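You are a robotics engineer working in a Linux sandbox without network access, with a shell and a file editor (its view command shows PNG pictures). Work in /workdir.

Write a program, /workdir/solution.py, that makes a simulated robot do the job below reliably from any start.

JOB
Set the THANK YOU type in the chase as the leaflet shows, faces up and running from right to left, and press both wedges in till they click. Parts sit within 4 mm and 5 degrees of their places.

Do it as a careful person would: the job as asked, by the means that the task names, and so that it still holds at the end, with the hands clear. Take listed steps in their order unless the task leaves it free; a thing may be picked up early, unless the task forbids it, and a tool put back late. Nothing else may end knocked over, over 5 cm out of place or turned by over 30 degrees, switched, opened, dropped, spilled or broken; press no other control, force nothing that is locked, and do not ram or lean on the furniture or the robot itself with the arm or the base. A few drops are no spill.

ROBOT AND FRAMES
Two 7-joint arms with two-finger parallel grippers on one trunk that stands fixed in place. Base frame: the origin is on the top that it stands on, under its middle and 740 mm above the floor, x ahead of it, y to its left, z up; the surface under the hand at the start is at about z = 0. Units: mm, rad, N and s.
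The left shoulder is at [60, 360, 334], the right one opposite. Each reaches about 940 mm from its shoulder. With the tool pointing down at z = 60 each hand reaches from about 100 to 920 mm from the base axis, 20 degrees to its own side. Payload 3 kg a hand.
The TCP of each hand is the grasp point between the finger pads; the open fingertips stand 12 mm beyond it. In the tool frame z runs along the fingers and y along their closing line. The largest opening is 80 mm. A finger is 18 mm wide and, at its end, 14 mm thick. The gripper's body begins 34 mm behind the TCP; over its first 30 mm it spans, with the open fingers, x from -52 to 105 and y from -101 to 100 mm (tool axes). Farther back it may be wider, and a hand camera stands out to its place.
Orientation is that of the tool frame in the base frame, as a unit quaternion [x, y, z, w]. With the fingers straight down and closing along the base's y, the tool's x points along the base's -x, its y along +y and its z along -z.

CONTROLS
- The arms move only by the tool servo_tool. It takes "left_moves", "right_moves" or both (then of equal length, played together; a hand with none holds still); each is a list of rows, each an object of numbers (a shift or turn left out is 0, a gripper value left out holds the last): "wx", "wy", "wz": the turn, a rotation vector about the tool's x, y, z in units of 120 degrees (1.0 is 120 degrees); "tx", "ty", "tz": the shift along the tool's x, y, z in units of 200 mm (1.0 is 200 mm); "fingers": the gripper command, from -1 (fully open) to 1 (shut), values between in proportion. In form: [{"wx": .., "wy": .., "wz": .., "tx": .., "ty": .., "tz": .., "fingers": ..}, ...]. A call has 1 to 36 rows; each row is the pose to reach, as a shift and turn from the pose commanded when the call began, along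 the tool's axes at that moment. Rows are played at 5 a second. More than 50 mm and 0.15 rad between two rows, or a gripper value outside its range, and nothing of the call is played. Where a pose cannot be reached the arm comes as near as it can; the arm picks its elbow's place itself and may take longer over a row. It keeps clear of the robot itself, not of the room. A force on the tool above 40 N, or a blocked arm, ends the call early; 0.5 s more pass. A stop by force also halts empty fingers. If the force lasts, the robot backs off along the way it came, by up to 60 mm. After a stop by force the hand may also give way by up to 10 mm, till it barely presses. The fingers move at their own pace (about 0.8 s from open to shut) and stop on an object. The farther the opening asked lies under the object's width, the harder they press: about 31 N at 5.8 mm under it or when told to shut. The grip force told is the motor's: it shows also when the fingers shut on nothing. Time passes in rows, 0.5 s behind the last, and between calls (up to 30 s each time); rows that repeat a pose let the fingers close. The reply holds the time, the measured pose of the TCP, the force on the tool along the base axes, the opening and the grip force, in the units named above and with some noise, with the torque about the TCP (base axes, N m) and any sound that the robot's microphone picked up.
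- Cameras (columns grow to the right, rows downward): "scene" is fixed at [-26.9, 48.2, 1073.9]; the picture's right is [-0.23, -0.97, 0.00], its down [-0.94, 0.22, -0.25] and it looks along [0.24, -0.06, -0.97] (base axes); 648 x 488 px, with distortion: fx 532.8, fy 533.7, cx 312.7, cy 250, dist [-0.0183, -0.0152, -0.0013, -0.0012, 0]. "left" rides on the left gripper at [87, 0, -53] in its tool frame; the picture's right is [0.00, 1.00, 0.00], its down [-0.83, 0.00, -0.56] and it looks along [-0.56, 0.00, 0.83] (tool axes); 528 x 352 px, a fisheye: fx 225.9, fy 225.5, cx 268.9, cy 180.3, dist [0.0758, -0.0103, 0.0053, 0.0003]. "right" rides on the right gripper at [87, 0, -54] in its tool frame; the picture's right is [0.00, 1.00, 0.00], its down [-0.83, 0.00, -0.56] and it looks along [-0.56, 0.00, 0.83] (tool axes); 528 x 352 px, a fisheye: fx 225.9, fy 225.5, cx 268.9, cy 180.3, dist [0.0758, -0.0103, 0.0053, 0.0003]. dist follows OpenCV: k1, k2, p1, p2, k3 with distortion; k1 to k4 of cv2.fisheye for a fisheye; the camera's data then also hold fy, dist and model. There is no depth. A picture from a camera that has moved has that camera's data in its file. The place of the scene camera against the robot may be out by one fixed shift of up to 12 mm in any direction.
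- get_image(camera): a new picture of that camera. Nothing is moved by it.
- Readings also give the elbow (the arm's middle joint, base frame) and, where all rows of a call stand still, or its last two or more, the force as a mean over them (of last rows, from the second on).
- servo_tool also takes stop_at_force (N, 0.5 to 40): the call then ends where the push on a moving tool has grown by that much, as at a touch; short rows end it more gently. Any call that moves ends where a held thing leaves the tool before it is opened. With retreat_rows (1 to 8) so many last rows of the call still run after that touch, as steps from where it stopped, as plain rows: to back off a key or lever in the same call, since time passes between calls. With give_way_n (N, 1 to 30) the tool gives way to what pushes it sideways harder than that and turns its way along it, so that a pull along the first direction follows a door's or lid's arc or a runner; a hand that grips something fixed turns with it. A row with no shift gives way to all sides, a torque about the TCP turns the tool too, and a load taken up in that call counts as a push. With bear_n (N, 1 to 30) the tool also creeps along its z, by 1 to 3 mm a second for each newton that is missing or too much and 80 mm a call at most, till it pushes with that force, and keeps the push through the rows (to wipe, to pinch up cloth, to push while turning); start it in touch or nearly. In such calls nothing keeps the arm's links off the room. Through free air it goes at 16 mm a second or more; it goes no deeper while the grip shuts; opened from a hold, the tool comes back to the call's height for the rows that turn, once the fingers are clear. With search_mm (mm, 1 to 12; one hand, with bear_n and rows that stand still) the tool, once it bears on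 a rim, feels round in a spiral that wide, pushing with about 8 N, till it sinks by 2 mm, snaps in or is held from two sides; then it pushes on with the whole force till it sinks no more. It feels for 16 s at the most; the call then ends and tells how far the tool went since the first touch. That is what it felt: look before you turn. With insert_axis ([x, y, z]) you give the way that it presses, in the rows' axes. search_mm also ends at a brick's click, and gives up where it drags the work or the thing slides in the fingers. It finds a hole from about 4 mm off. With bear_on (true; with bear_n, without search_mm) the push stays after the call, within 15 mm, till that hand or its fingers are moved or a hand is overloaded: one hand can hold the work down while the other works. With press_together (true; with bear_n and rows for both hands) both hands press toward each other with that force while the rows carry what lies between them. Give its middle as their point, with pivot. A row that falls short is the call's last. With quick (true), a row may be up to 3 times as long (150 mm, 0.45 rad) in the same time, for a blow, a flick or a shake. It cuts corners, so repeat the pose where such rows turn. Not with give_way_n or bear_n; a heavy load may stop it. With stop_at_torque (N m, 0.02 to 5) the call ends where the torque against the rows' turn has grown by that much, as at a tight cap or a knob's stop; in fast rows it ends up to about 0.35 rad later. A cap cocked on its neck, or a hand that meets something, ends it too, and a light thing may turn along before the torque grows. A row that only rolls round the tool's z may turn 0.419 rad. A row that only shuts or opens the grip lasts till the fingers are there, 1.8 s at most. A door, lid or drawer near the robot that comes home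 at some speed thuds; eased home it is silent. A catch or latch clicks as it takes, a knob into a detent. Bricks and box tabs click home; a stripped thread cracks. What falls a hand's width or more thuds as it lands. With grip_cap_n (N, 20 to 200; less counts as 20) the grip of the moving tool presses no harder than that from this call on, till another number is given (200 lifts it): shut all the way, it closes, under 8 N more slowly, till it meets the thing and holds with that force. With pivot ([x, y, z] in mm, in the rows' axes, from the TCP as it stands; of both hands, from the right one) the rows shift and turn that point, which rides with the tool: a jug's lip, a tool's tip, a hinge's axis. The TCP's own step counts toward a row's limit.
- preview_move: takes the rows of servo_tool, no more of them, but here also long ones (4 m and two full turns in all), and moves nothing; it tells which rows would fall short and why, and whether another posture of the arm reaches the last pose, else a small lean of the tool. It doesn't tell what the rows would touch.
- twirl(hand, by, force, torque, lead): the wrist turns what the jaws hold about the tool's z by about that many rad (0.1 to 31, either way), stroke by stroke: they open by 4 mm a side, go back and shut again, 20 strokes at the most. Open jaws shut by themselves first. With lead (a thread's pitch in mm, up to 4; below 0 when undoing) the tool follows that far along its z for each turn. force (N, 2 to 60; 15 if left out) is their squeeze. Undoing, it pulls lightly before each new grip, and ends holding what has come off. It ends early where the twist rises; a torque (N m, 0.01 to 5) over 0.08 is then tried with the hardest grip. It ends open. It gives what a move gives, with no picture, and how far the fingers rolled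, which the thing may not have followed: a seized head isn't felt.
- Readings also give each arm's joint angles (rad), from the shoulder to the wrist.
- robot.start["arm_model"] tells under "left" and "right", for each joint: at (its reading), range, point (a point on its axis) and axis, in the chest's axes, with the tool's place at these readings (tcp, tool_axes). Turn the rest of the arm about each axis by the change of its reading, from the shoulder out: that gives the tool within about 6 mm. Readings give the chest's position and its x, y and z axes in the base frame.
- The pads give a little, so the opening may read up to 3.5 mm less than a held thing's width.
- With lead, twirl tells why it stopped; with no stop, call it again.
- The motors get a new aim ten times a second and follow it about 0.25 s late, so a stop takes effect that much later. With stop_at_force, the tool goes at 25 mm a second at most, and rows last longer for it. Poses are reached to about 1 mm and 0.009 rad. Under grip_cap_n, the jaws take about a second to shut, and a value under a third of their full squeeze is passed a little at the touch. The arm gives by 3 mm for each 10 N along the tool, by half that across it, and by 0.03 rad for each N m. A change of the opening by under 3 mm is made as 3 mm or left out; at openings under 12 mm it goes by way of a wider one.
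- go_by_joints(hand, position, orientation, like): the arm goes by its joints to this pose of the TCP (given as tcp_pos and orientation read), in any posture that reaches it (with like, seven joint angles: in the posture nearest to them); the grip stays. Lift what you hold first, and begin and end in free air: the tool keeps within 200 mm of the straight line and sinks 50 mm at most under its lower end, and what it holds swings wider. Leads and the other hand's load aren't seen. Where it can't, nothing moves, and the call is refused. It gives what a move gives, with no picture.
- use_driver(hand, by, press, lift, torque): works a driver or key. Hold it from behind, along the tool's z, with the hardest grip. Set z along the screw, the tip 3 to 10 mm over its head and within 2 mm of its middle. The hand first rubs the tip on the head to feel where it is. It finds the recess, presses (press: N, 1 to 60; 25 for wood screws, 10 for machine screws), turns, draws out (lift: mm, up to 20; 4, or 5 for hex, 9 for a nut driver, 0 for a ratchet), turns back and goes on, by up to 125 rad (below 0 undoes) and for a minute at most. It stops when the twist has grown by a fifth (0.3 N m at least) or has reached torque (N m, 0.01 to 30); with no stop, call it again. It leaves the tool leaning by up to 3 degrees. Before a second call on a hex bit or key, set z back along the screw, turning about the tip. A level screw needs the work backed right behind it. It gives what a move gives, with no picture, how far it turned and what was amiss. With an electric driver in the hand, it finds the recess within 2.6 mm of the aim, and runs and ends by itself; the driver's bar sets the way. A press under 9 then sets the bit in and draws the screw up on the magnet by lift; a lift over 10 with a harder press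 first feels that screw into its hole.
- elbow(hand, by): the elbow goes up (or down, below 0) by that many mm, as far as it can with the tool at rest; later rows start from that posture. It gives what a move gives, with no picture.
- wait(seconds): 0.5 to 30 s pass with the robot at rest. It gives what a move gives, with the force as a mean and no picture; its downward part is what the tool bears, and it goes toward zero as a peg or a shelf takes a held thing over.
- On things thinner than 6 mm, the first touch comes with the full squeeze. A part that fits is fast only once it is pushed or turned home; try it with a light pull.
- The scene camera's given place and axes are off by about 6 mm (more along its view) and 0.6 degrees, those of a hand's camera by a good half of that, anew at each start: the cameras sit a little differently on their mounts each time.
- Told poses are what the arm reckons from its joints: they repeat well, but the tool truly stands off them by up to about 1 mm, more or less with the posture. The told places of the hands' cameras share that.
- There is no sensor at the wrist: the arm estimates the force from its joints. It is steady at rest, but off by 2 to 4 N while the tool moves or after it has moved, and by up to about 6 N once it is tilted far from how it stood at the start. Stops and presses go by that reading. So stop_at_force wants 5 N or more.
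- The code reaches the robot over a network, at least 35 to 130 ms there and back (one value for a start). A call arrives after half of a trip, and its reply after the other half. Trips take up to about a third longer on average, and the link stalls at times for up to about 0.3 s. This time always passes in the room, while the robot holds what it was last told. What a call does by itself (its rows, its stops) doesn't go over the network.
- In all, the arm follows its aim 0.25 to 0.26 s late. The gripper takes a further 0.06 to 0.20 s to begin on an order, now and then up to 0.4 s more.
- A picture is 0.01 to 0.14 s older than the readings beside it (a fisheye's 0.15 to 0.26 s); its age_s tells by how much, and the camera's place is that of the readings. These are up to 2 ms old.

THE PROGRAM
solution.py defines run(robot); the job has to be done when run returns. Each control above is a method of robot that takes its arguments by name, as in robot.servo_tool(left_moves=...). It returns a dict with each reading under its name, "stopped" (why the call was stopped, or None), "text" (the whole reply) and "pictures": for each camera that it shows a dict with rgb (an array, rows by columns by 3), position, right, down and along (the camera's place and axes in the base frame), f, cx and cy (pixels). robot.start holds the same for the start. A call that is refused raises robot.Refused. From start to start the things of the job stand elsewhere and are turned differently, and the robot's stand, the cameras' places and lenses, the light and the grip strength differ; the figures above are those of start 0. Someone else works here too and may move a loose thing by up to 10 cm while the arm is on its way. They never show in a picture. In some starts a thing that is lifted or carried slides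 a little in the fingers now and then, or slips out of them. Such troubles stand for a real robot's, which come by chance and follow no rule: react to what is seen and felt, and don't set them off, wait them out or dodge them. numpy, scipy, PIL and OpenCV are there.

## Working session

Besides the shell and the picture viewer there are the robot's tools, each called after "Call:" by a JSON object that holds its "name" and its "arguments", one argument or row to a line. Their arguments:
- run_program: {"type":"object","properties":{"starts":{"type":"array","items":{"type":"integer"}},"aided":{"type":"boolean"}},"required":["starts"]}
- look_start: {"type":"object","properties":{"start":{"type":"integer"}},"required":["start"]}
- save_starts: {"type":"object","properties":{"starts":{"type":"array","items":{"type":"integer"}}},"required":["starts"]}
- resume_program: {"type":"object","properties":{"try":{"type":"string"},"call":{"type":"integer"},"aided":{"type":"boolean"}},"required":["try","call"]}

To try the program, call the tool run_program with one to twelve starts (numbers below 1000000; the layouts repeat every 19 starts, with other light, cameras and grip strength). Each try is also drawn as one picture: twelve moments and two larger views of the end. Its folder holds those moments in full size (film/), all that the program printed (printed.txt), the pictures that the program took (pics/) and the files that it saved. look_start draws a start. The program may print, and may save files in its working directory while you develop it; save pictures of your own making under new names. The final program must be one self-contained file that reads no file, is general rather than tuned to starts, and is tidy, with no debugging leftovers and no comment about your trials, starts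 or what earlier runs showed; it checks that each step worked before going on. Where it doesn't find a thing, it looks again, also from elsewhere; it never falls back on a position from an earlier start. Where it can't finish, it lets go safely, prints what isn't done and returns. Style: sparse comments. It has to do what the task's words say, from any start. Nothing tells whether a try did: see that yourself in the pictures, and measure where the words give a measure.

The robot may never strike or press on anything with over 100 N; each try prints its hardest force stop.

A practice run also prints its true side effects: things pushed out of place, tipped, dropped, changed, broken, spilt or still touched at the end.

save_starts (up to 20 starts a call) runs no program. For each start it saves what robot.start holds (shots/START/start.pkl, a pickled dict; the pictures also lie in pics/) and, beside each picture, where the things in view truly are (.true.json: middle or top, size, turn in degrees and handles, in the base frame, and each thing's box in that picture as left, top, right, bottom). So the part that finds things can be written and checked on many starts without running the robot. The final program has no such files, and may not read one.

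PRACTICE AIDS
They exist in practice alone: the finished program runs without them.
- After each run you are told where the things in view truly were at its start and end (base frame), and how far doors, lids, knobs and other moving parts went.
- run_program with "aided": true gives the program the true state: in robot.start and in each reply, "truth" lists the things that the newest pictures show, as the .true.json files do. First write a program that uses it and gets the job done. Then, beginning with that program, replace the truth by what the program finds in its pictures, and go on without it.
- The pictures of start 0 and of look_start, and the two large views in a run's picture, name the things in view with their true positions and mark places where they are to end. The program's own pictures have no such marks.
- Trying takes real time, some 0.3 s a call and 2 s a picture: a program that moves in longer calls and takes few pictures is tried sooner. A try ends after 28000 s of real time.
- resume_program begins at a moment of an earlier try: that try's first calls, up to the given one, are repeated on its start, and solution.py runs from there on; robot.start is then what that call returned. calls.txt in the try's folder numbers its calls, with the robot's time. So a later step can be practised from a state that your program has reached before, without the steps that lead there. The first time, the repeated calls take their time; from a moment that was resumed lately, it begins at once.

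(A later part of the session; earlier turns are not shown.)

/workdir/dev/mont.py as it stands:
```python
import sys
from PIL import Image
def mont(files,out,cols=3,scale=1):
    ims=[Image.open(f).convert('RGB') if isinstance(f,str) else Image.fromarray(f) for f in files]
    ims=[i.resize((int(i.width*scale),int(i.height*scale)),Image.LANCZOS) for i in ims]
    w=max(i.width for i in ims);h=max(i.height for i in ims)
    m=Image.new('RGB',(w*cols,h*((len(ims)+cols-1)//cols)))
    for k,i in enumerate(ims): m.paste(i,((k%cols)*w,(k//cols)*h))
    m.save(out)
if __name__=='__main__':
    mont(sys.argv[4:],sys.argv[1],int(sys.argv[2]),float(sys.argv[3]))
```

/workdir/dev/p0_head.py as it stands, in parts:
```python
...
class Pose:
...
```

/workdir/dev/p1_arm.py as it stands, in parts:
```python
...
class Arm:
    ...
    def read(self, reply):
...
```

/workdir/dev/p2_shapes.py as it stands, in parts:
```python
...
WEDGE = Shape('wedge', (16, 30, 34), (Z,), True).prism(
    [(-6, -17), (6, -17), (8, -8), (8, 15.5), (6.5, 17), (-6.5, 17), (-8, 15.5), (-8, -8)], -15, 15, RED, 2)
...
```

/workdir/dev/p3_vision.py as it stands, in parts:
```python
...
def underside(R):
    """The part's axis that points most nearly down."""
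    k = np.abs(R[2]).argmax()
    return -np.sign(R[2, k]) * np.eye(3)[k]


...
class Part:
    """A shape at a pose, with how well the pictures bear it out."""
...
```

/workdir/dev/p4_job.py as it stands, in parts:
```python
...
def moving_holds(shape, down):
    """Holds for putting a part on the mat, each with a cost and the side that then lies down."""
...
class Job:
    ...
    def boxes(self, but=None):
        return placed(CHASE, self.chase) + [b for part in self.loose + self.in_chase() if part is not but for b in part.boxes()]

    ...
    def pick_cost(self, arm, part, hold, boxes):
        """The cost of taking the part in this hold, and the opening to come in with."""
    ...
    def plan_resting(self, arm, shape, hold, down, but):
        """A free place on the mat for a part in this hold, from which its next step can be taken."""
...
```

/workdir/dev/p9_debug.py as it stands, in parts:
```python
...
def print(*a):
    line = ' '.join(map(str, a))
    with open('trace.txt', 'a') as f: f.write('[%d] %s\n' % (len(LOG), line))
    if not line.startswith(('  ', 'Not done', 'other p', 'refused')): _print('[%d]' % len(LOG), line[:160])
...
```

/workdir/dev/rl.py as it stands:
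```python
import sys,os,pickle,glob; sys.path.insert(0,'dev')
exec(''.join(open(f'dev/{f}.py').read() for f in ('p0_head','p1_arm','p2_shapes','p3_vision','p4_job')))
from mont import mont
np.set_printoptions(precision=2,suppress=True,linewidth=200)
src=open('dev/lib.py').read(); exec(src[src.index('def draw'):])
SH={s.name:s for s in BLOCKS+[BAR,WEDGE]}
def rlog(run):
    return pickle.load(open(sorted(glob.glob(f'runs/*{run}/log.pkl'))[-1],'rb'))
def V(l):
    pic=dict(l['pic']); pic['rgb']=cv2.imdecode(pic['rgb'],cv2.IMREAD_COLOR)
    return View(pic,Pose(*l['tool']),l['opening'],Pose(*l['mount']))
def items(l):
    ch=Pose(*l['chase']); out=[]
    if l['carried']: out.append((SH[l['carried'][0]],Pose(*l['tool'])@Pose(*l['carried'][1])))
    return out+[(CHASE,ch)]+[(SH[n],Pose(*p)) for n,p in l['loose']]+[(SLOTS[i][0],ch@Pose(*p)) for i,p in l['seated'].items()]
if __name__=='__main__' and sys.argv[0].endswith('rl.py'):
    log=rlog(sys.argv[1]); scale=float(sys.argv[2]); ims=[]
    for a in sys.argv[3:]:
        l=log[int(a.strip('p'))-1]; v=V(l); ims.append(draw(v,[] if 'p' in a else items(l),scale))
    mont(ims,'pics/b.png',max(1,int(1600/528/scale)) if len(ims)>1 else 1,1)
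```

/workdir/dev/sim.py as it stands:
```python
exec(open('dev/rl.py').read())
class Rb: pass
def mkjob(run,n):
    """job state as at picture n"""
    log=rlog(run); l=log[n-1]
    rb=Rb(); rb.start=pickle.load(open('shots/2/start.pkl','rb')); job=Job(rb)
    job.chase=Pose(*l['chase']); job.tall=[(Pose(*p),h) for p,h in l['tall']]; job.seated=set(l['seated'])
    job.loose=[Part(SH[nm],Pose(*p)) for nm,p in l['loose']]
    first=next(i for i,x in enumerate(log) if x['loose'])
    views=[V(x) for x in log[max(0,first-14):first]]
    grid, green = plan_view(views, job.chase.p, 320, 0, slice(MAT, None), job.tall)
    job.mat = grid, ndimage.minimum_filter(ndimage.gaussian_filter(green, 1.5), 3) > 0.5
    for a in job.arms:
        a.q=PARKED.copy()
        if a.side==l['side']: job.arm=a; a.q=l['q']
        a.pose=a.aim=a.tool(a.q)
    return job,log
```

```bash
cd /workdir; python3 dev/rl.py 025_start17 1.15 54 55 56 57 58 71; cat > dev/t23.py <<'E'
exec(open('dev/sim.py').read())
job,log=mkjob('025_start33',141)
from PIL import Image
g=job.mat[0]; print('mat spots',g[::8,::8][job.mat[1][::8,::8]][:,:2].astype(int).tolist())
for n in (141,145):
    l=log[n-1]; job.loose=[Part(SH[nm],Pose(*p)) for nm,p in l['loose']]
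    part=job.loose[0]; boxes=job.boxes(part); print(part.pose.p,part.pose.R[:,2],len(job.loose))
    rows=[]
    for cost,hold,down in moving_holds(WEDGE,underside(part.pose.R)):
        for arm in job.arms:
            c=job.pick_cost(arm,part,hold,boxes)[0]
            if c<12: rows.append((c+cost,arm,hold,down))
    for c,arm,hold,down in sorted(rows,key=lambda r:r[0])[:5]:
        t=time.time(); r=job.plan_resting(arm,WEDGE,hold,down,part); T=part.pose@hold
        print('%.1f'%c,arm.side,T.R[:,2],'turn' if down@underside(part.pose.R)<.5 else '','rest %.1f'%r[0],r[1] and (r[1].p,r[1].R[:,2]),'%.0fs'%(time.time()-t))
E
python3 dev/t23.py
```

```text
mat spots [[33, -232], [33, -136], [33, -104], [33, -72], [65, -232], [65, -200], [65, -168], [65, -136], [65, -104], [65, -72], [65, -40], [65, -8], [65, 23], [97, -264], [97, -232], [97, -200], [97, -168], [97, -136], [97, -104], [97, -72], [97, -40], [97, -8], [129, -296], [129, -264], [129, -232], [129, -200], [129, -168], [129, -136], [129, -104], [129, -72], [129, -40], [129, -8], [161, -360], [161, -328], [161, -296], [161, -264], [161, -232], [161, -200], [161, -168], [161, -136], [161, -104], [161, -72], [161, -40], [161, -8], [161, 23], [193, -328], [193, -296], [193, -264], [193, -232], [193, -200], [193, -168], [193, -136], [193, -104], [193, -72], [193, -40], [225, -296], [225, -40], [257, -296], [257, -40], [289, -296], [289, -40]]
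[ 189.68 -410.2     9.46] [-0.79 -0.61 -0.1 ] 1
7.9 right [-0.36  0.58 -0.73]  rest 10.7 (array([  97.85, -168.65,    8.  ]), array([ 0., -1.,  0.])) 3s
8.4 right [-0.36  0.58 -0.73]  rest 10.6 (array([  97.85, -168.65,    8.  ]), array([ 0., -1.,  0.])) 3s
9.4 right [-0.31  0.53 -0.79]  rest 10.4 (array([ 129.85, -232.65,    8.  ]), array([ 0.71, -0.71,  0.  ])) 4s
10.0 right [-0.31  0.53 -0.79]  rest 10.5 (array([ 129.85, -232.65,    8.  ]), array([ 0.71, -0.71,  0.  ])) 4s
10.1 right [-0.31  0.53 -0.79]  rest 10.9 (array([  97.85, -200.65,    8.  ]), array([ 0.71, -0.71,  0.  ])) 4s
[  99.69 -169.77    6.63] [ 0.03 -1.    0.01] 1
4.7 right [-0.77 -0.03 -0.64]  rest 11.0 (array([  97.85, -200.65,    8.  ]), array([ 0.71, -0.71,  0.  ])) 3s
5.1 right [-0.77 -0.03 -0.64]  rest 11.0 (array([  97.85, -200.65,    8.  ]), array([ 0.71, -0.71,  0.  ])) 3s
5.1 right [-0.77 -0.03 -0.64]  rest 10.9 (array([  97.85, -200.65,    8.  ]), array([ 0.71, -0.71,  0.  ])) 3s
5.4 right [-0.77 -0.03 -0.64]  rest 11.0 (array([  97.85, -168.65,    8.  ]), array([ 0., -1.,  0.])) 3s
5.5 right [-0.77 -0.03 -0.64]  rest 11.0 (array([  97.85, -200.65,    8.  ]), array([ 0.71, -0.71,  0.  ])) 4s
```

View /workdir/pics/b.png

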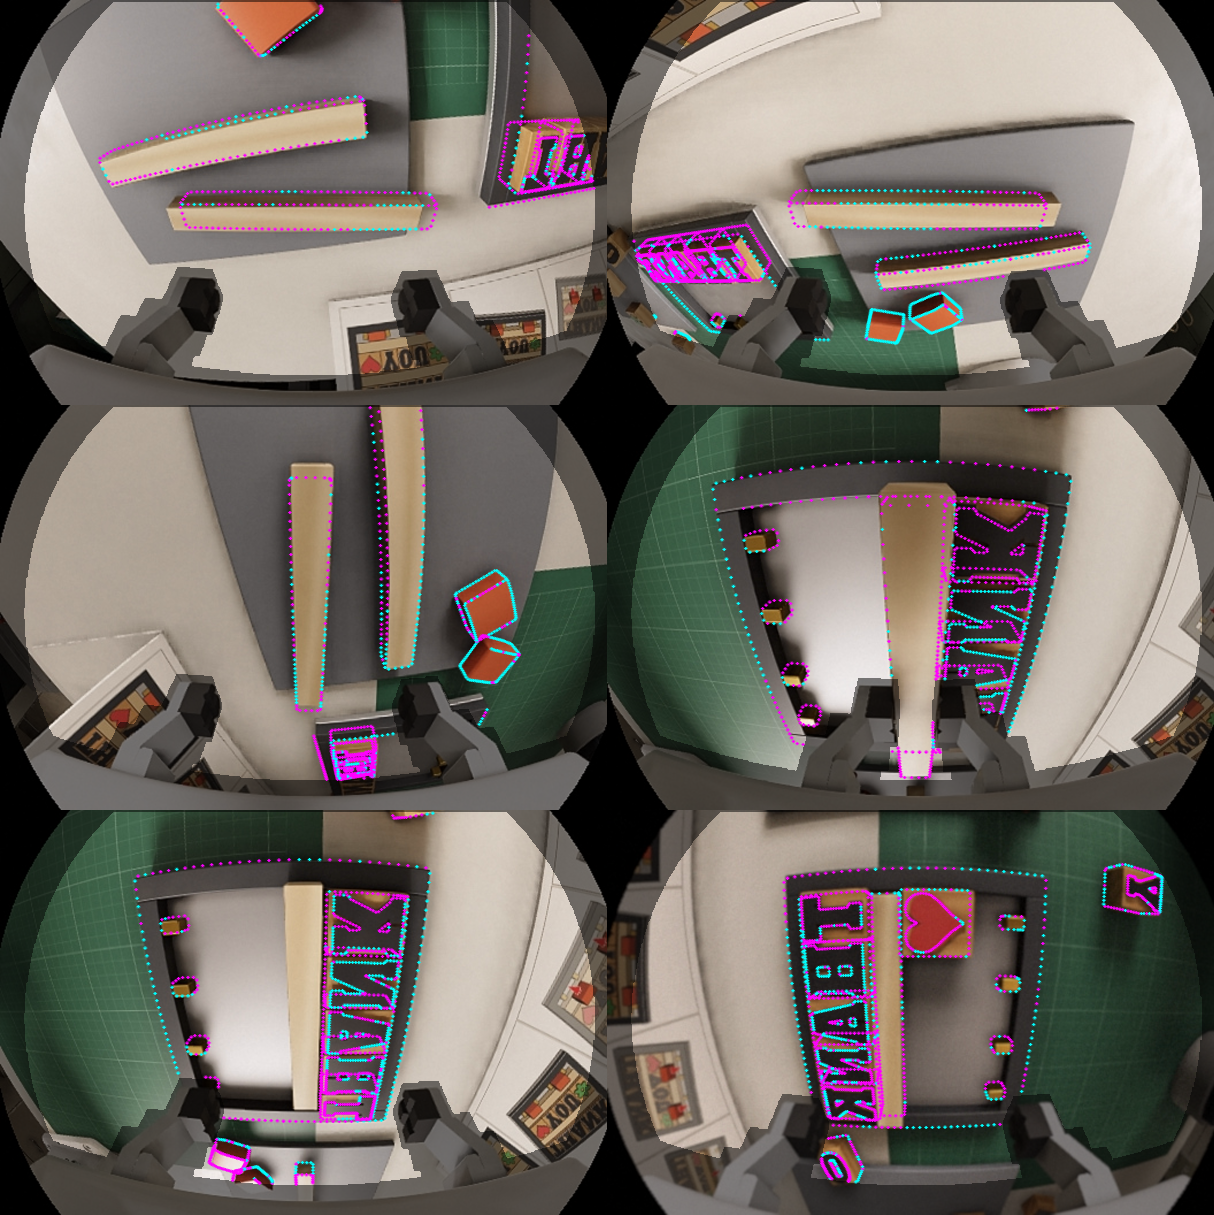

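```bash
cd /workdir && wc -l dev/p*  && cat dev/p0_head* dev/p1_arm* dev/p2_shapes*
```

```text
   81 dev/p0_head.py
  235 dev/p1_arm.py
  128 dev/p2_shapes.py
  424 dev/p3_vision.py
  739 dev/p4_job.py
    2 dev/p8_state.py
   39 dev/p9_debug.py
 1648 total
"""Sets the THANK YOU type in the chase and locks it with the two wedges."""
import time
from copy import copy
from itertools import product

import cv2
import numpy as np
from scipy import fft, ndimage
from scipy.spatial import ConvexHull
from scipy.spatial.transform import Rotation

X, Y, Z = np.eye(3)


class Setback(Exception):
    """A step did not work; it may be tried again."""


# ---------------------------------------------------------------- geometry

def turn(axis, degrees):
    return Rotation.from_rotvec(np.radians(degrees) * np.asarray(axis, float)).as_matrix()


def unit(v):
    return v / np.maximum(np.linalg.norm(v, axis=-1, keepdims=True), 1e-9)


def angle_between(a, b):
    return np.degrees(np.arccos(np.clip(unit(a) @ unit(b), -1, 1)))


class Pose:
    def __init__(self, p=(0, 0, 0), R=np.eye(3)):
        self.p, self.R = np.array(p, float), np.array(R, float)

    def __matmul__(self, other):
        return Pose(self(other.p), self.R @ other.R)

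    def __call__(self, points):
        return np.asarray(points, float) @ self.R.T + self.p

    def __add__(self, shift):
        return Pose(self.p + shift, self.R)

    def inv(self):
        return Pose(-self.p @ self.R, self.R.T)

    def nudged(self, d):
        """Shifted by d[:3] (mm) and turned about its own origin by d[3:] (degrees), in outer axes."""
        return Pose(self.p + d[:3], turn(d[3:], 1) @ self.R)

    def offset_from(self, other):
        return np.r_[self.p - other.p, Rotation.from_matrix(self.R @ other.R.T).as_rotvec(degrees=True)]


def pointing_down(p, yaw=0, lean=0):
    """A tool pose; a positive lean raises the hand's camera."""
    return Pose(p, turn(Z, yaw) @ np.diag([-1.0, 1, -1]) @ turn(Y, lean))


def box(low, high, frame=Pose()):
    low, high = np.array(low, float), np.array(high, float)
    return frame @ Pose((low + high) / 2), np.abs(high - low) / 2


def box_gap(points, boxes):
    """The distance of each point from the nearest of the boxes, negative inside."""
    gap = np.full(points.shape[:-1], 1e3)
    for pose, half in boxes:
        d = np.abs((points - pose.p) @ pose.R) - half
        gap = np.minimum(gap, np.linalg.norm(np.maximum(d, 0), axis=-1) + np.minimum(d.max(-1), 0))
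    return gap


def box_skin(a_box, spacing):
    pose, half = a_box
    ticks = [np.linspace(-h, h, int(np.ceil(2 * h / spacing)) + 1) for h in half]
    grid = np.stack(np.meshgrid(*ticks), -1).reshape(-1, 3)
    return pose(grid[(np.abs(grid) > half - 1e-6).any(1)])



# ---------------------------------------------------------------- arms

TIP = 12.0
HAND = [box((-21, -102, -110), (21, 102, -34)), box((-52, -16, -82), (-21, 16, -43)),
        box((-13, -16, -27), (13, 16, 1), Pose((87, 0, -53), turn(Y, -34))), box((21, -6, -98), (80, 6, -68)),
        box((-44, -44, -200), (44, 44, -107))]
HAND_SKIN = np.vstack([box_skin(b, 14) for b in HAND])
HAND_HULL = np.vstack([box_skin(b, 36) for b in HAND] + [[x, y, TIP] for x in (-9, 9) for y in (-40, 0, 40)])
POST = [box((-70, -58, 0), (73, 58, 143)), box((-50, -36, 0), (23, 36, 1200))]
REALM = (680, 720, 560)
PARKED = np.array([0, -0.5, -0.6, 2.45, -0.3, 1.15, -0.4])


def finger_boxes(opening):
    h = opening / 2
    return [box((-x, s * (h + y0), z0), (x, s * (h + y1), z1)) for s in (-1, 1)
            for x, y0, y1, z0, z1 in ((9, 0, 14, -6, TIP), (10, 3, 21, -16, -6), (11, 6, 27, -34, -16))]


def finger_skin(opening):
    return np.vstack([box_skin(b, 5) for b in finger_boxes(opening)])


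class Arm:
    def __init__(self, robot, side):
        self.robot, self.side = robot, side
        start = robot.start
        model = start['arm_model'][side]
        chest = Pose(start['chest position'], np.array(start['chest axes']).T)
        self.rest, self.range = np.array(model['at']), np.array(model['range'])
        self.points, self.axes = chest(model['point']), unit(np.array(model['axis']) @ chest.R.T)
        tool_axes = Rotation.from_matrix(np.array(model['tool_axes']).T).as_matrix()
        self.rest_tool = chest @ Pose(model['tcp'], tool_axes)
        self.cross = np.array([np.cross(np.eye(3), a) for a in self.axes])
        self.shoulder = self.points[0]
        self.outward = np.sign(self.shoulder[1])
        self.mount = Pose()
        self.hull = HAND_HULL
        self.obstacles = list
        self.other = None
        self.clicks, self.unreached = 0, []
        self.rng = np.random.default_rng(0)
        self.read(start)
        self.aim = self.pose

    def read(self, reply):
        self.reply = reply
        self.pose = Pose(reply[self.side + '_tcp_pos'],
                         Rotation.from_quat(reply[self.side + '_orientation']).as_matrix())
        self.q = np.array(reply[self.side + '_joint angles'])
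        self.opening = reply[self.side + '_gripper_width']
        self.clicks += any(sound in str(reply.get('heard')) for sound in ('snap', 'click'))
        self.force = np.array(reply[self.side + '_wrist_force'])  # DEBUG
        if 'above' in str(reply.get('stopped')) or np.abs(self.force).max() > 36: print('      FORCE', reply.get('stopped'), self.force)  # DEBUG
        if 'heard' in reply.get('text', ''): print('      heard', reply.get('heard'))  # DEBUG

    def forward(self, q):
        """For each row of joint angles: the tool's place and axes, and each joint's point and axis."""
        q = np.atleast_2d(q) - self.rest
        sin, cos = np.sin(q)[..., None, None], np.cos(q)[..., None, None]
        R, t = np.tile(np.eye(3), (len(q), 1, 1)), np.zeros((len(q), 3))
        points, axes = [], []
        for j, K in enumerate(self.cross):
            points.append(R @ self.points[j] + t)
            axes.append(R @ self.axes[j])
            R = R @ (np.eye(3) + sin[:, j] * K + (1 - cos[:, j]) * (K @ K))
            t = points[-1] - R @ self.points[j]
        return R @ self.rest_tool.p + t, R @ self.rest_tool.R, np.stack(points, 1), np.stack(axes, 1)

    def tool(self, q):
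        p, R, _, _ = self.forward(q)
        return Pose(p[0], R[0])

    def inverse(self, pose, q, rounds=25):
        for _ in range(rounds):
            p, R, points, axes = self.forward(q)
            error = np.hstack([(pose.p - p) / 300, Rotation.from_matrix(pose.R @ R.transpose(0, 2, 1)).as_rotvec()])
            J = np.concatenate([np.cross(axes, p[:, None] - points) / 300, axes], 2)
            step = (J @ np.linalg.solve(J.transpose(0, 2, 1) @ J + 5e-4 * np.eye(6), error[..., None]))[..., 0]
            step /= np.maximum(1, np.abs(step).max(1) / 0.5)[:, None]
            q = np.clip(q + step, self.range[:, 0] + 0.04, self.range[:, 1] - 0.04)
        return q, np.linalg.norm(error, axis=1) < 2e-3

    def links(self, q):
        """Balls that cover the arm from the shoulder to the wrist: their middles and radii."""
        p, R, P, A = self.forward(q)
        forearm = A[:, 4] * np.sign(np.sum(A[:, 4] * (P[:, 4] - P[:, 3]), 1))[:, None]
        balls = [(P[:, 1] + s * A[:, 1], 58) for s in (-70, 70)]
        balls += [(P[:, 1] + s * (P[:, 2] - P[:, 1]), 58) for s in (0.3, 0.55, 0.8)]
        balls += [(P[:, 3] + s * A[:, 3], 60) for s in (-55, 55)]
        balls += [(P[:, 4] - s * forearm, 58) for s in (300, 230, 160, 90)]
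        balls += [(P[:, 4] + s * A[:, 5], 52) for s in (-70, 0, 70)]
        balls += [(p - 215 * R[:, :, 2], 55)]
        return np.stack([b[0] for b in balls], 1), np.array([b[1] for b in balls])

    def column_gap(self, points, foot, shaft):
        height = points[..., 2]
        radius = np.interp(height, [125, 165], [foot, shaft]) - np.maximum(height - self.shoulder[2], 0)
        return np.linalg.norm(points[..., :2] - self.shoulder[:2], axis=-1) - radius

    def room(self, q, other_q):
        """The least gap of arm and hand to the surroundings, to the other arm and to the arm's own upper part."""
        p, R, _, _ = self.forward(q)
        balls, radii = self.links(q)
        hand = self.hull @ R.transpose(0, 2, 1) + p[:, None]
        points, sizes = np.concatenate([balls[:, 2:], hand], 1), np.r_[radii[2:], np.zeros(len(self.hull))]
        far, far_radii = self.other.links(other_q)
        far, far_radii = np.vstack([far[0], self.other.tool(other_q)(-50 * Z)]), np.r_[far_radii, 115]
        fore = slice(9, None)
        return np.min([
            (balls[..., 2] - radii).min(1) - 45,
            (box_gap(points, self.obstacles()) - sizes).min(1),
            (self.other.column_gap(points, 110, 66) - sizes).min(1),
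            (np.linalg.norm(points[:, :, None] - far, axis=-1) - sizes[:, None] - far_radii).min((1, 2)) - 20,
            (np.linalg.norm(points[:, fore, None] - balls[:, None, :5], axis=-1) - sizes[fore, None]).min((1, 2)) - 58,
            (self.column_gap(points[:, fore], 86, 62) - sizes[fore]).min(1),
            np.minimum(self.column_gap(p, 86, 62), self.other.column_gap(p, 86, 62)) - 46], 0)

    def postures(self, poses):
        """Joint angles for the first pose from which the others follow smoothly, best first, and their costs."""
        low, high = self.range.T
        bearing = np.arctan2(*(poses[0].p - self.shoulder)[1::-1]) * self.axes[0, 2]
        usual = np.array([[bearing - q3, 0.2, q3, 2.4, q5, 0.4, q7] for q3, q5, q7 in
                          product((-1.3, -0.6, 0, 0.6, 1.3), (-1, 0, 1), (-2.8, -0.8, 1.2))])
        seeds = np.vstack([self.q, usual, self.q + self.rng.normal(0, 0.4, (10, 7))])
        q, ok = self.inverse(poses[0], np.clip(seeds, low, high))
        track = [q[ok & (np.abs(q[:, 4]) < 1.7)]]
        for pose in poses[1:]:
            if not len(track[0]):
                break
            q, ok = self.inverse(pose, track[-1], 8)
            ok &= np.abs(q - track[-1]).max(1) < 0.9
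            track = [t[ok] for t in track + [q]]
        q = track[0]
        if not len(q):
            return q, np.zeros(0)
        margin = np.min([np.minimum(t - low, high - t).min(1) for t in track], 0)
        room = np.min([self.room(t, PARKED) for t in (track[0], track[-1])], 0)
        cost = (25 * np.maximum(0.3 - margin, 0) ** 2 + 0.1 * np.maximum(24 - room, 0) + 0.4 * np.abs(q[:, 2])
                + 0.6 * np.abs(q[:, 4]) + np.maximum(0.3 - q[:, 5], 0))
        order = [i for i in np.argsort(cost + 0.15 * np.abs(q - self.q).sum(1)) if room[i] > 2]
        return q[order], cost[order]

    def effort(self, *poses):
        doubt = sum(np.abs(poses[0].offset_from(pose)).max() < 60 for pose in self.unreached)
        return min(self.postures(poses)[1], default=np.inf) + 3 * doubt

    def way_is_free(self, route):
        path = np.vstack([np.linspace(a, b, int(np.abs(b - a).max() / 0.08) + 3)
                          for a, b in zip([self.q, *route], route)])
        p, R, _, _ = self.forward(path)
        low = (self.hull @ R.transpose(0, 2, 1) + p[:, None])[..., 2].min(1)
        if low.min() < min(100, low[0] - 4, low[-1] - 4) or R[:, 2, 2].max() > 0 or (np.abs(p) > REALM).any():
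            return False
        room = self.room(path, self.other.q)
        return room.min() > min(20, room[0] - 3, room[-1] - 3)

    def raised(self, q, height):
        up, ok = self.inverse(self.tool(q) + height * Z, q[None], 12)
        return up[0] if ok[0] else q

    def routes(self, goal):
        yield [goal]
        for height in (50, 130):
            yield [self.raised((self.q + goal) / 2, height), goal]
            yield [self.raised(self.q, height), self.raised(goal, height), goal]
        for _ in range(40):
            via = (self.q + goal) / 2 + self.rng.normal(0, [0.3, 0.3, 0.3, 0.4, 0.5, 0.4, 0.3])
            via = np.clip(via, self.range[:, 0] + 0.15, self.range[:, 1] - 0.15)
            yield [via, goal]
            yield [self.raised(self.q, 70), via, self.raised(goal, 70), goal]

    def swing(self, q, pose):
        self.read(self.robot.go_by_joints(hand=self.side, position=pose.p.tolist(), like=q.tolist(),
                                          orientation=Rotation.from_matrix(pose.R).as_quat().tolist()))
        self.aim = self.pose if self.reply['stopped'] else pose
        if np.abs(self.q - q).max() > 0.25: print('other posture', self.q.round(2), q.round(2))  # DEBUG
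        if self.reply['stopped']:
            raise Setback(self.reply['stopped'])

    def travel(self, pose, goals):
        refusals = 0
        for goal in goals:
            for route in filter(self.way_is_free, self.routes(goal)):
                try:
                    for q in route:
                        self.swing(q, pose if q is route[-1] else self.tool(q))
                    return
                except self.robot.Refused as refusal:
                    print('refused', self.side, self.q.round(2), q.round(2), self.pose.p, self.tool(q).p.round(), str(refusal)[-40:])  # DEBUG
                    refusals += 1
                    if refusals % 2 == 0:
                        break
            if refusals and np.abs(goal - self.q).max() < 0.5 and self.way_is_free([goal]) and self.move(pose, step=15):
                return
            if refusals >= 4:
                break
        self.unreached.append(pose)
        raise Setback('no free way for the %s arm' % self.side)

    def park(self):
        if np.abs(self.q - PARKED).max() > 0.3:
            self.travel(self.tool(PARKED), [PARKED] * 2)

    def go(self, pose, then=()):
        """Travels through free air to a pose, in a posture that also suits the poses that follow."""
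        self.other.park()
        self.travel(pose, self.postures([pose, *then])[0][:5])

    def rows(self, poses, step=40, hold=0):
        rows, last = [], self.aim
        for pose, length in zip(poses, np.broadcast_to(step, len(poses))):
            d = pose.offset_from(last)
            count = int(max(np.linalg.norm(d[:3]) / length, np.linalg.norm(d[3:]) / 7) + 1)
            for i in range(1, count + 1):
                rel = self.aim.inv() @ last.nudged(d * i / count)
                values = np.r_[rel.p / 200, Rotation.from_matrix(rel.R).as_rotvec(degrees=True) / 120]
                rows.append(dict(zip(('tx', 'ty', 'tz', 'wx', 'wy', 'wz'), values.tolist())))
            last = pose
        return rows + rows[-1:] * hold

    def move(self, *poses, step=40, hold=0, opening=None, **options):
        """Straight moves through the poses; returns whether they ran to their end."""
        rows = self.rows(poses, step, hold)
        if opening is not None:
            rows = [dict(row, fingers=float(np.clip(1 - opening / 40, -1, 1))) for row in rows]
        self.read(self.robot.servo_tool(**{self.side + '_moves': rows}, **options))
        stopped = self.reply['stopped'] or any('out of reach' in key for key in self.reply)
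        self.aim = self.pose if stopped else poses[-1]
        return not stopped

    def grip(self, opening):
        self.move(self.aim, opening=opening)


# ---------------------------------------------------------------- shapes

WOOD, PALE, RED, ROSE, LEAF, INK, BRASS, DARK, LIGHT, MAT = range(10)
BOARD, FLOOR, RIM, INNER, OUTER = 8.0, 7.0, 19.0, (67.0, 78.5), (81.0, 92.5)
GUIDES, GUIDE_WIDTH, GUIDE_LENGTH = (-61.6, -22.2, 22.2, 61.6), 8, 12


class Shape:
    """A model in the axes that it has in the chase: outline points for fitting, coloured spots for scoring."""

    def __init__(self, name, size, symmetries=(), plain=False):
        self.name, self.size, self.plain = name, np.array(size, float), plain
        self.symmetries = [np.eye(3)] + [turn(axis, 180) for axis in symmetries]
        self.boxes = [box(-self.size / 2, self.size / 2)]
        self.edges, self.spots = np.zeros((0, 13)), np.zeros((0, 8))
        self.body = self

    def outline(self, corners, normal, beyond, colour, spacing):
        """The sides of a face, anticlockwise about its normal; each counts where the face beyond it is unseen."""
        for a, b, other in zip(corners, np.roll(corners, -1, 0), np.broadcast_to(beyond, corners.shape)):
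            count = round(np.linalg.norm(b - a) / spacing)
            rows = [np.r_[a + (b - a) * (i + 0.5) / count, unit(b - a), normal, other, colour] for i in range(count)]
            self.edges = np.vstack([self.edges, *rows])

    def paint(self, corners, normal, colour, spacing):
        """Spreads spots over a convex face."""
        u = unit(corners[1] - corners[0])
        axes = np.array([u, np.cross(normal, u)])
        flat = (corners - corners[0]) @ axes.T
        low, span = flat.min(0), np.ptp(flat, axis=0)
        counts = np.maximum(np.round(span / spacing), 1)
        grid = low + (np.array(list(product(*map(np.arange, counts)))) + 0.5) * span / counts
        grid = grid[[cv2.pointPolygonTest(np.float32(flat), tuple(g), False) > 0 for g in grid]]
        tail = np.tile(np.r_[normal, np.prod(span / counts), colour], (len(grid), 1))
        self.spots = np.vstack([self.spots, np.hstack([corners[0] + grid @ axes, tail])])

    def prism(self, profile, y0, y1, colour, spacing):
        """A convex body whose (x, z) profile runs anticlockwise as seen from -y."""
        near, far = (np.array([(x, y, z) for x, z in profile], float) for y in (y0, y1))
        normals = np.cross(Y, unit(np.roll(near, -1, 0) - near))
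        faces = [(near, -Y, normals), (far[::-1], Y, np.roll(normals[::-1], -1, 0))]
        for i, normal in enumerate(normals):
            j = (i + 1) % len(near)
            faces.append((np.array([near[i], far[i], far[j], near[j]]), normal, [normals[i - 1], Y, normals[j], -Y]))
        for corners, normal, beyond in faces:
            self.outline(corners, normal, beyond, colour, spacing)
            self.paint(corners, normal, colour, spacing)
        return self


def rectangle(x0, x1, z0, z1):
    return [(x0, z0), (x1, z0), (x1, z1), (x0, z1)]


def level(points, z):
    return np.array([(x, y, z) for x, y in points], float)


def ring(text, mirrored=False):
    points = np.array([pair.split(',') for pair in text.split()], np.float32)
    return np.vstack([points, points[::-1] * np.float32([1, -1])]) if mirrored else points


def type_block(name, width, colour, rings, symmetries=()):
    """Its glyph is given by rings of x,y points: anticlockwise round the face, clockwise round a hole."""
    shape = Shape(name, (40, width, 23), symmetries)
    shape.prism(rectangle(-19.75, 19.75, -11.3, 9.3), 0.25 - width / 2, width / 2 - 0.25, WOOD, 3)
    shape.spots = shape.spots[shape.spots[:, 5] < 0.5]
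    shape.body = copy(shape)
    shape.paint(level(rectangle(-20, 20, -width / 2, width / 2), 9.5), Z, WOOD, 1.5)
    for points in rings:
        shape.outline(level(points, 11.5), Z, -Z, colour, 1.6)
    for spot in shape.spots:
        if spot[5] > 0.5 and sum(cv2.pointPolygonTest(points, tuple(spot[:2]), False) > 0 for points in rings) % 2:
            spot[[2, 7]] = 11.5, colour
    return shape


def chase_shape():
    """Its origin lies on the table under its middle."""
    (a, b), (A, B) = INNER, OUTER
    shape = Shape('chase', (2 * A, 2 * B, RIM)).prism(rectangle(-A, A, 0, RIM - 0.5), -B, B, DARK, 5)
    shape.edges = shape.edges[shape.edges[:, 2] > RIM - 1]
    shape.spots = shape.spots[shape.spots[:, 5] > 0.5]
    shape.spots[(np.abs(shape.spots[:, :2]) < INNER).all(1), 6:] = 8, LIGHT
    shape.outline(level(rectangle(-a, a, -b, b)[::-1], RIM - 0.5), Z, [-Y, -X, Y, X], DARK, 5)
    shape.boxes = [box((-A, -B, 0), (A, B, FLOOR))]
    for s in (-1, 1):
        shape.boxes += [box((s * a, -B, 0), (s * A, B, RIM)), box((-A, s * b, 0), (A, s * B, RIM))]
    for y in GUIDES:
        low, high = (-a, y - GUIDE_WIDTH / 2, FLOOR), (GUIDE_LENGTH - a, y + GUIDE_WIDTH / 2, RIM)
        shape.boxes.append(box(low, high))
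        shape.prism(rectangle(low[0], high[0], FLOOR, RIM), low[1], high[1], BRASS, 4)
    return shape


BAR = Shape('bar', (18, 155, 15), (X, Y, Z), True).prism(rectangle(-8.8, 8.8, -7.3, 7.3), -77.3, 77.3, PALE, 4)
WEDGE = Shape('wedge', (16, 30, 34), (Z,), True).prism(
    [(-6, -17), (6, -17), (8, -8), (8, 15.5), (6.5, 17), (-6.5, 17), (-8, 15.5), (-8, -8)], -15, 15, RED, 2)
CHASE = chase_shape()
PETAL = level(ring('12,-4.7 15,-3.1 16.3,-1 16.3,1 15,3.1 12,4.7 8.4,4.9'), 0)
FAR_ROW = [
    type_block('K', 32, INK, [ring(
        '17.5,14.5 10.3,14.5 10.3,12.6 3.8,6.7 -10.3,12.9 -10.3,14.5 -17.5,14.5 -17.5,4.7 -4,-1.2 -5,-2.4 -10.3,-2.4 '
        '-10.3,-0.8 -17.5,-0.8 -17.5,-14.5 -10.3,-14.5 -10.3,-12.6 10.3,-12.6 10.3,-14.5 17.5,-14.5'),
        ring('10.3,2.2 10.3,-2.4 5,-2.4')]),
    type_block('N', 30, INK, [ring(
        '17.5,13.6 10.3,13.6 10.3,12.1 -17.5,12.1 -17.5,3.6 2,-5.2 -10.3,-5.2 -10.3,-3.7 -17.5,-3.7 -17.5,-13.6 '
        '-10.3,-13.6 -10.3,-12.1 10.3,-12.1 10.3,-13.6 17.5,-13.6 17.5,-2.5 0,5.2 10.3,5.2 10.3,3.7 17.5,3.7')]),
    type_block('A', 31, INK, [ring('17.5,6.7 -10.3,12.4 -10.3,14.1 -17.5,14.1', True),
                              ring('-6.8,1.3 -6.8,-3 -10.3,-3.6 -10.3,1.9'), ring('7,-0.8 -1.5,-2.2 -1.5,0.6')]),
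    type_block('H', 34, INK, [ring('17.5,15.5 10.3,15.5 10.3,13.3 -10.3,13.3 -10.3,15.5 -17.5,15.5', True),
                              ring('10.3,-2.7 3.1,-2.7', True), ring('-3.1,-2.7 -10.3,-2.7', True)], [Z]),
    type_block('T', 28, INK, [ring('17.5,12.5 6.7,12.5 6.7,4.8 -10.3,4.8 -10.3,7.1 -17.5,7.1', True)])]
NEAR_ROW = [
    type_block('flower', 35, LEAF, [np.float32(np.vstack([PETAL @ turn(Z, -60 * i) for i in range(6)])[:, :2]),
                                    ring('3,-1.2 1.2,-3 -1.2,-3 -3,-1.2', True)], [Z]),
    type_block('U', 27, INK, [ring('17.5,12 10.5,12 10.5,10.3 -7.5,10.3 -12,9.3 -15.4,6.8 -17.3,3', True),
                              ring('10,-1.8 -9.4,-1.8', True)]),
    type_block('O', 26, INK, [ring('17.4,3 15.6,6.6 11.8,9.4 5,11.2 -5,11.2 -11.8,9.4 -15.6,6.6 -17.4,3', True),
                              ring('9.2,-2.2 -9.2,-2.2', True)], [Z]),
    type_block('Y', 29, INK, [ring('17.5,13 10.3,13 10.3,11.6 -5.5,4.9 -10.3,4.9 -10.3,6.7 -17.5,6.7', True),
                              ring('11,3.5 11,-0.6 3.8,1.4')]),
    type_block('heart', 38, ROSE, [ring('9.7,0 13.5,2 15.7,5 16.2,8.3 14.9,12.3 11.5,15.4 7,16.5 2.5,15.5 -2,12 '
                                        '-9.5,4.5 -16,0', True)])]
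BLOCKS = FAR_ROW + NEAR_ROW
```

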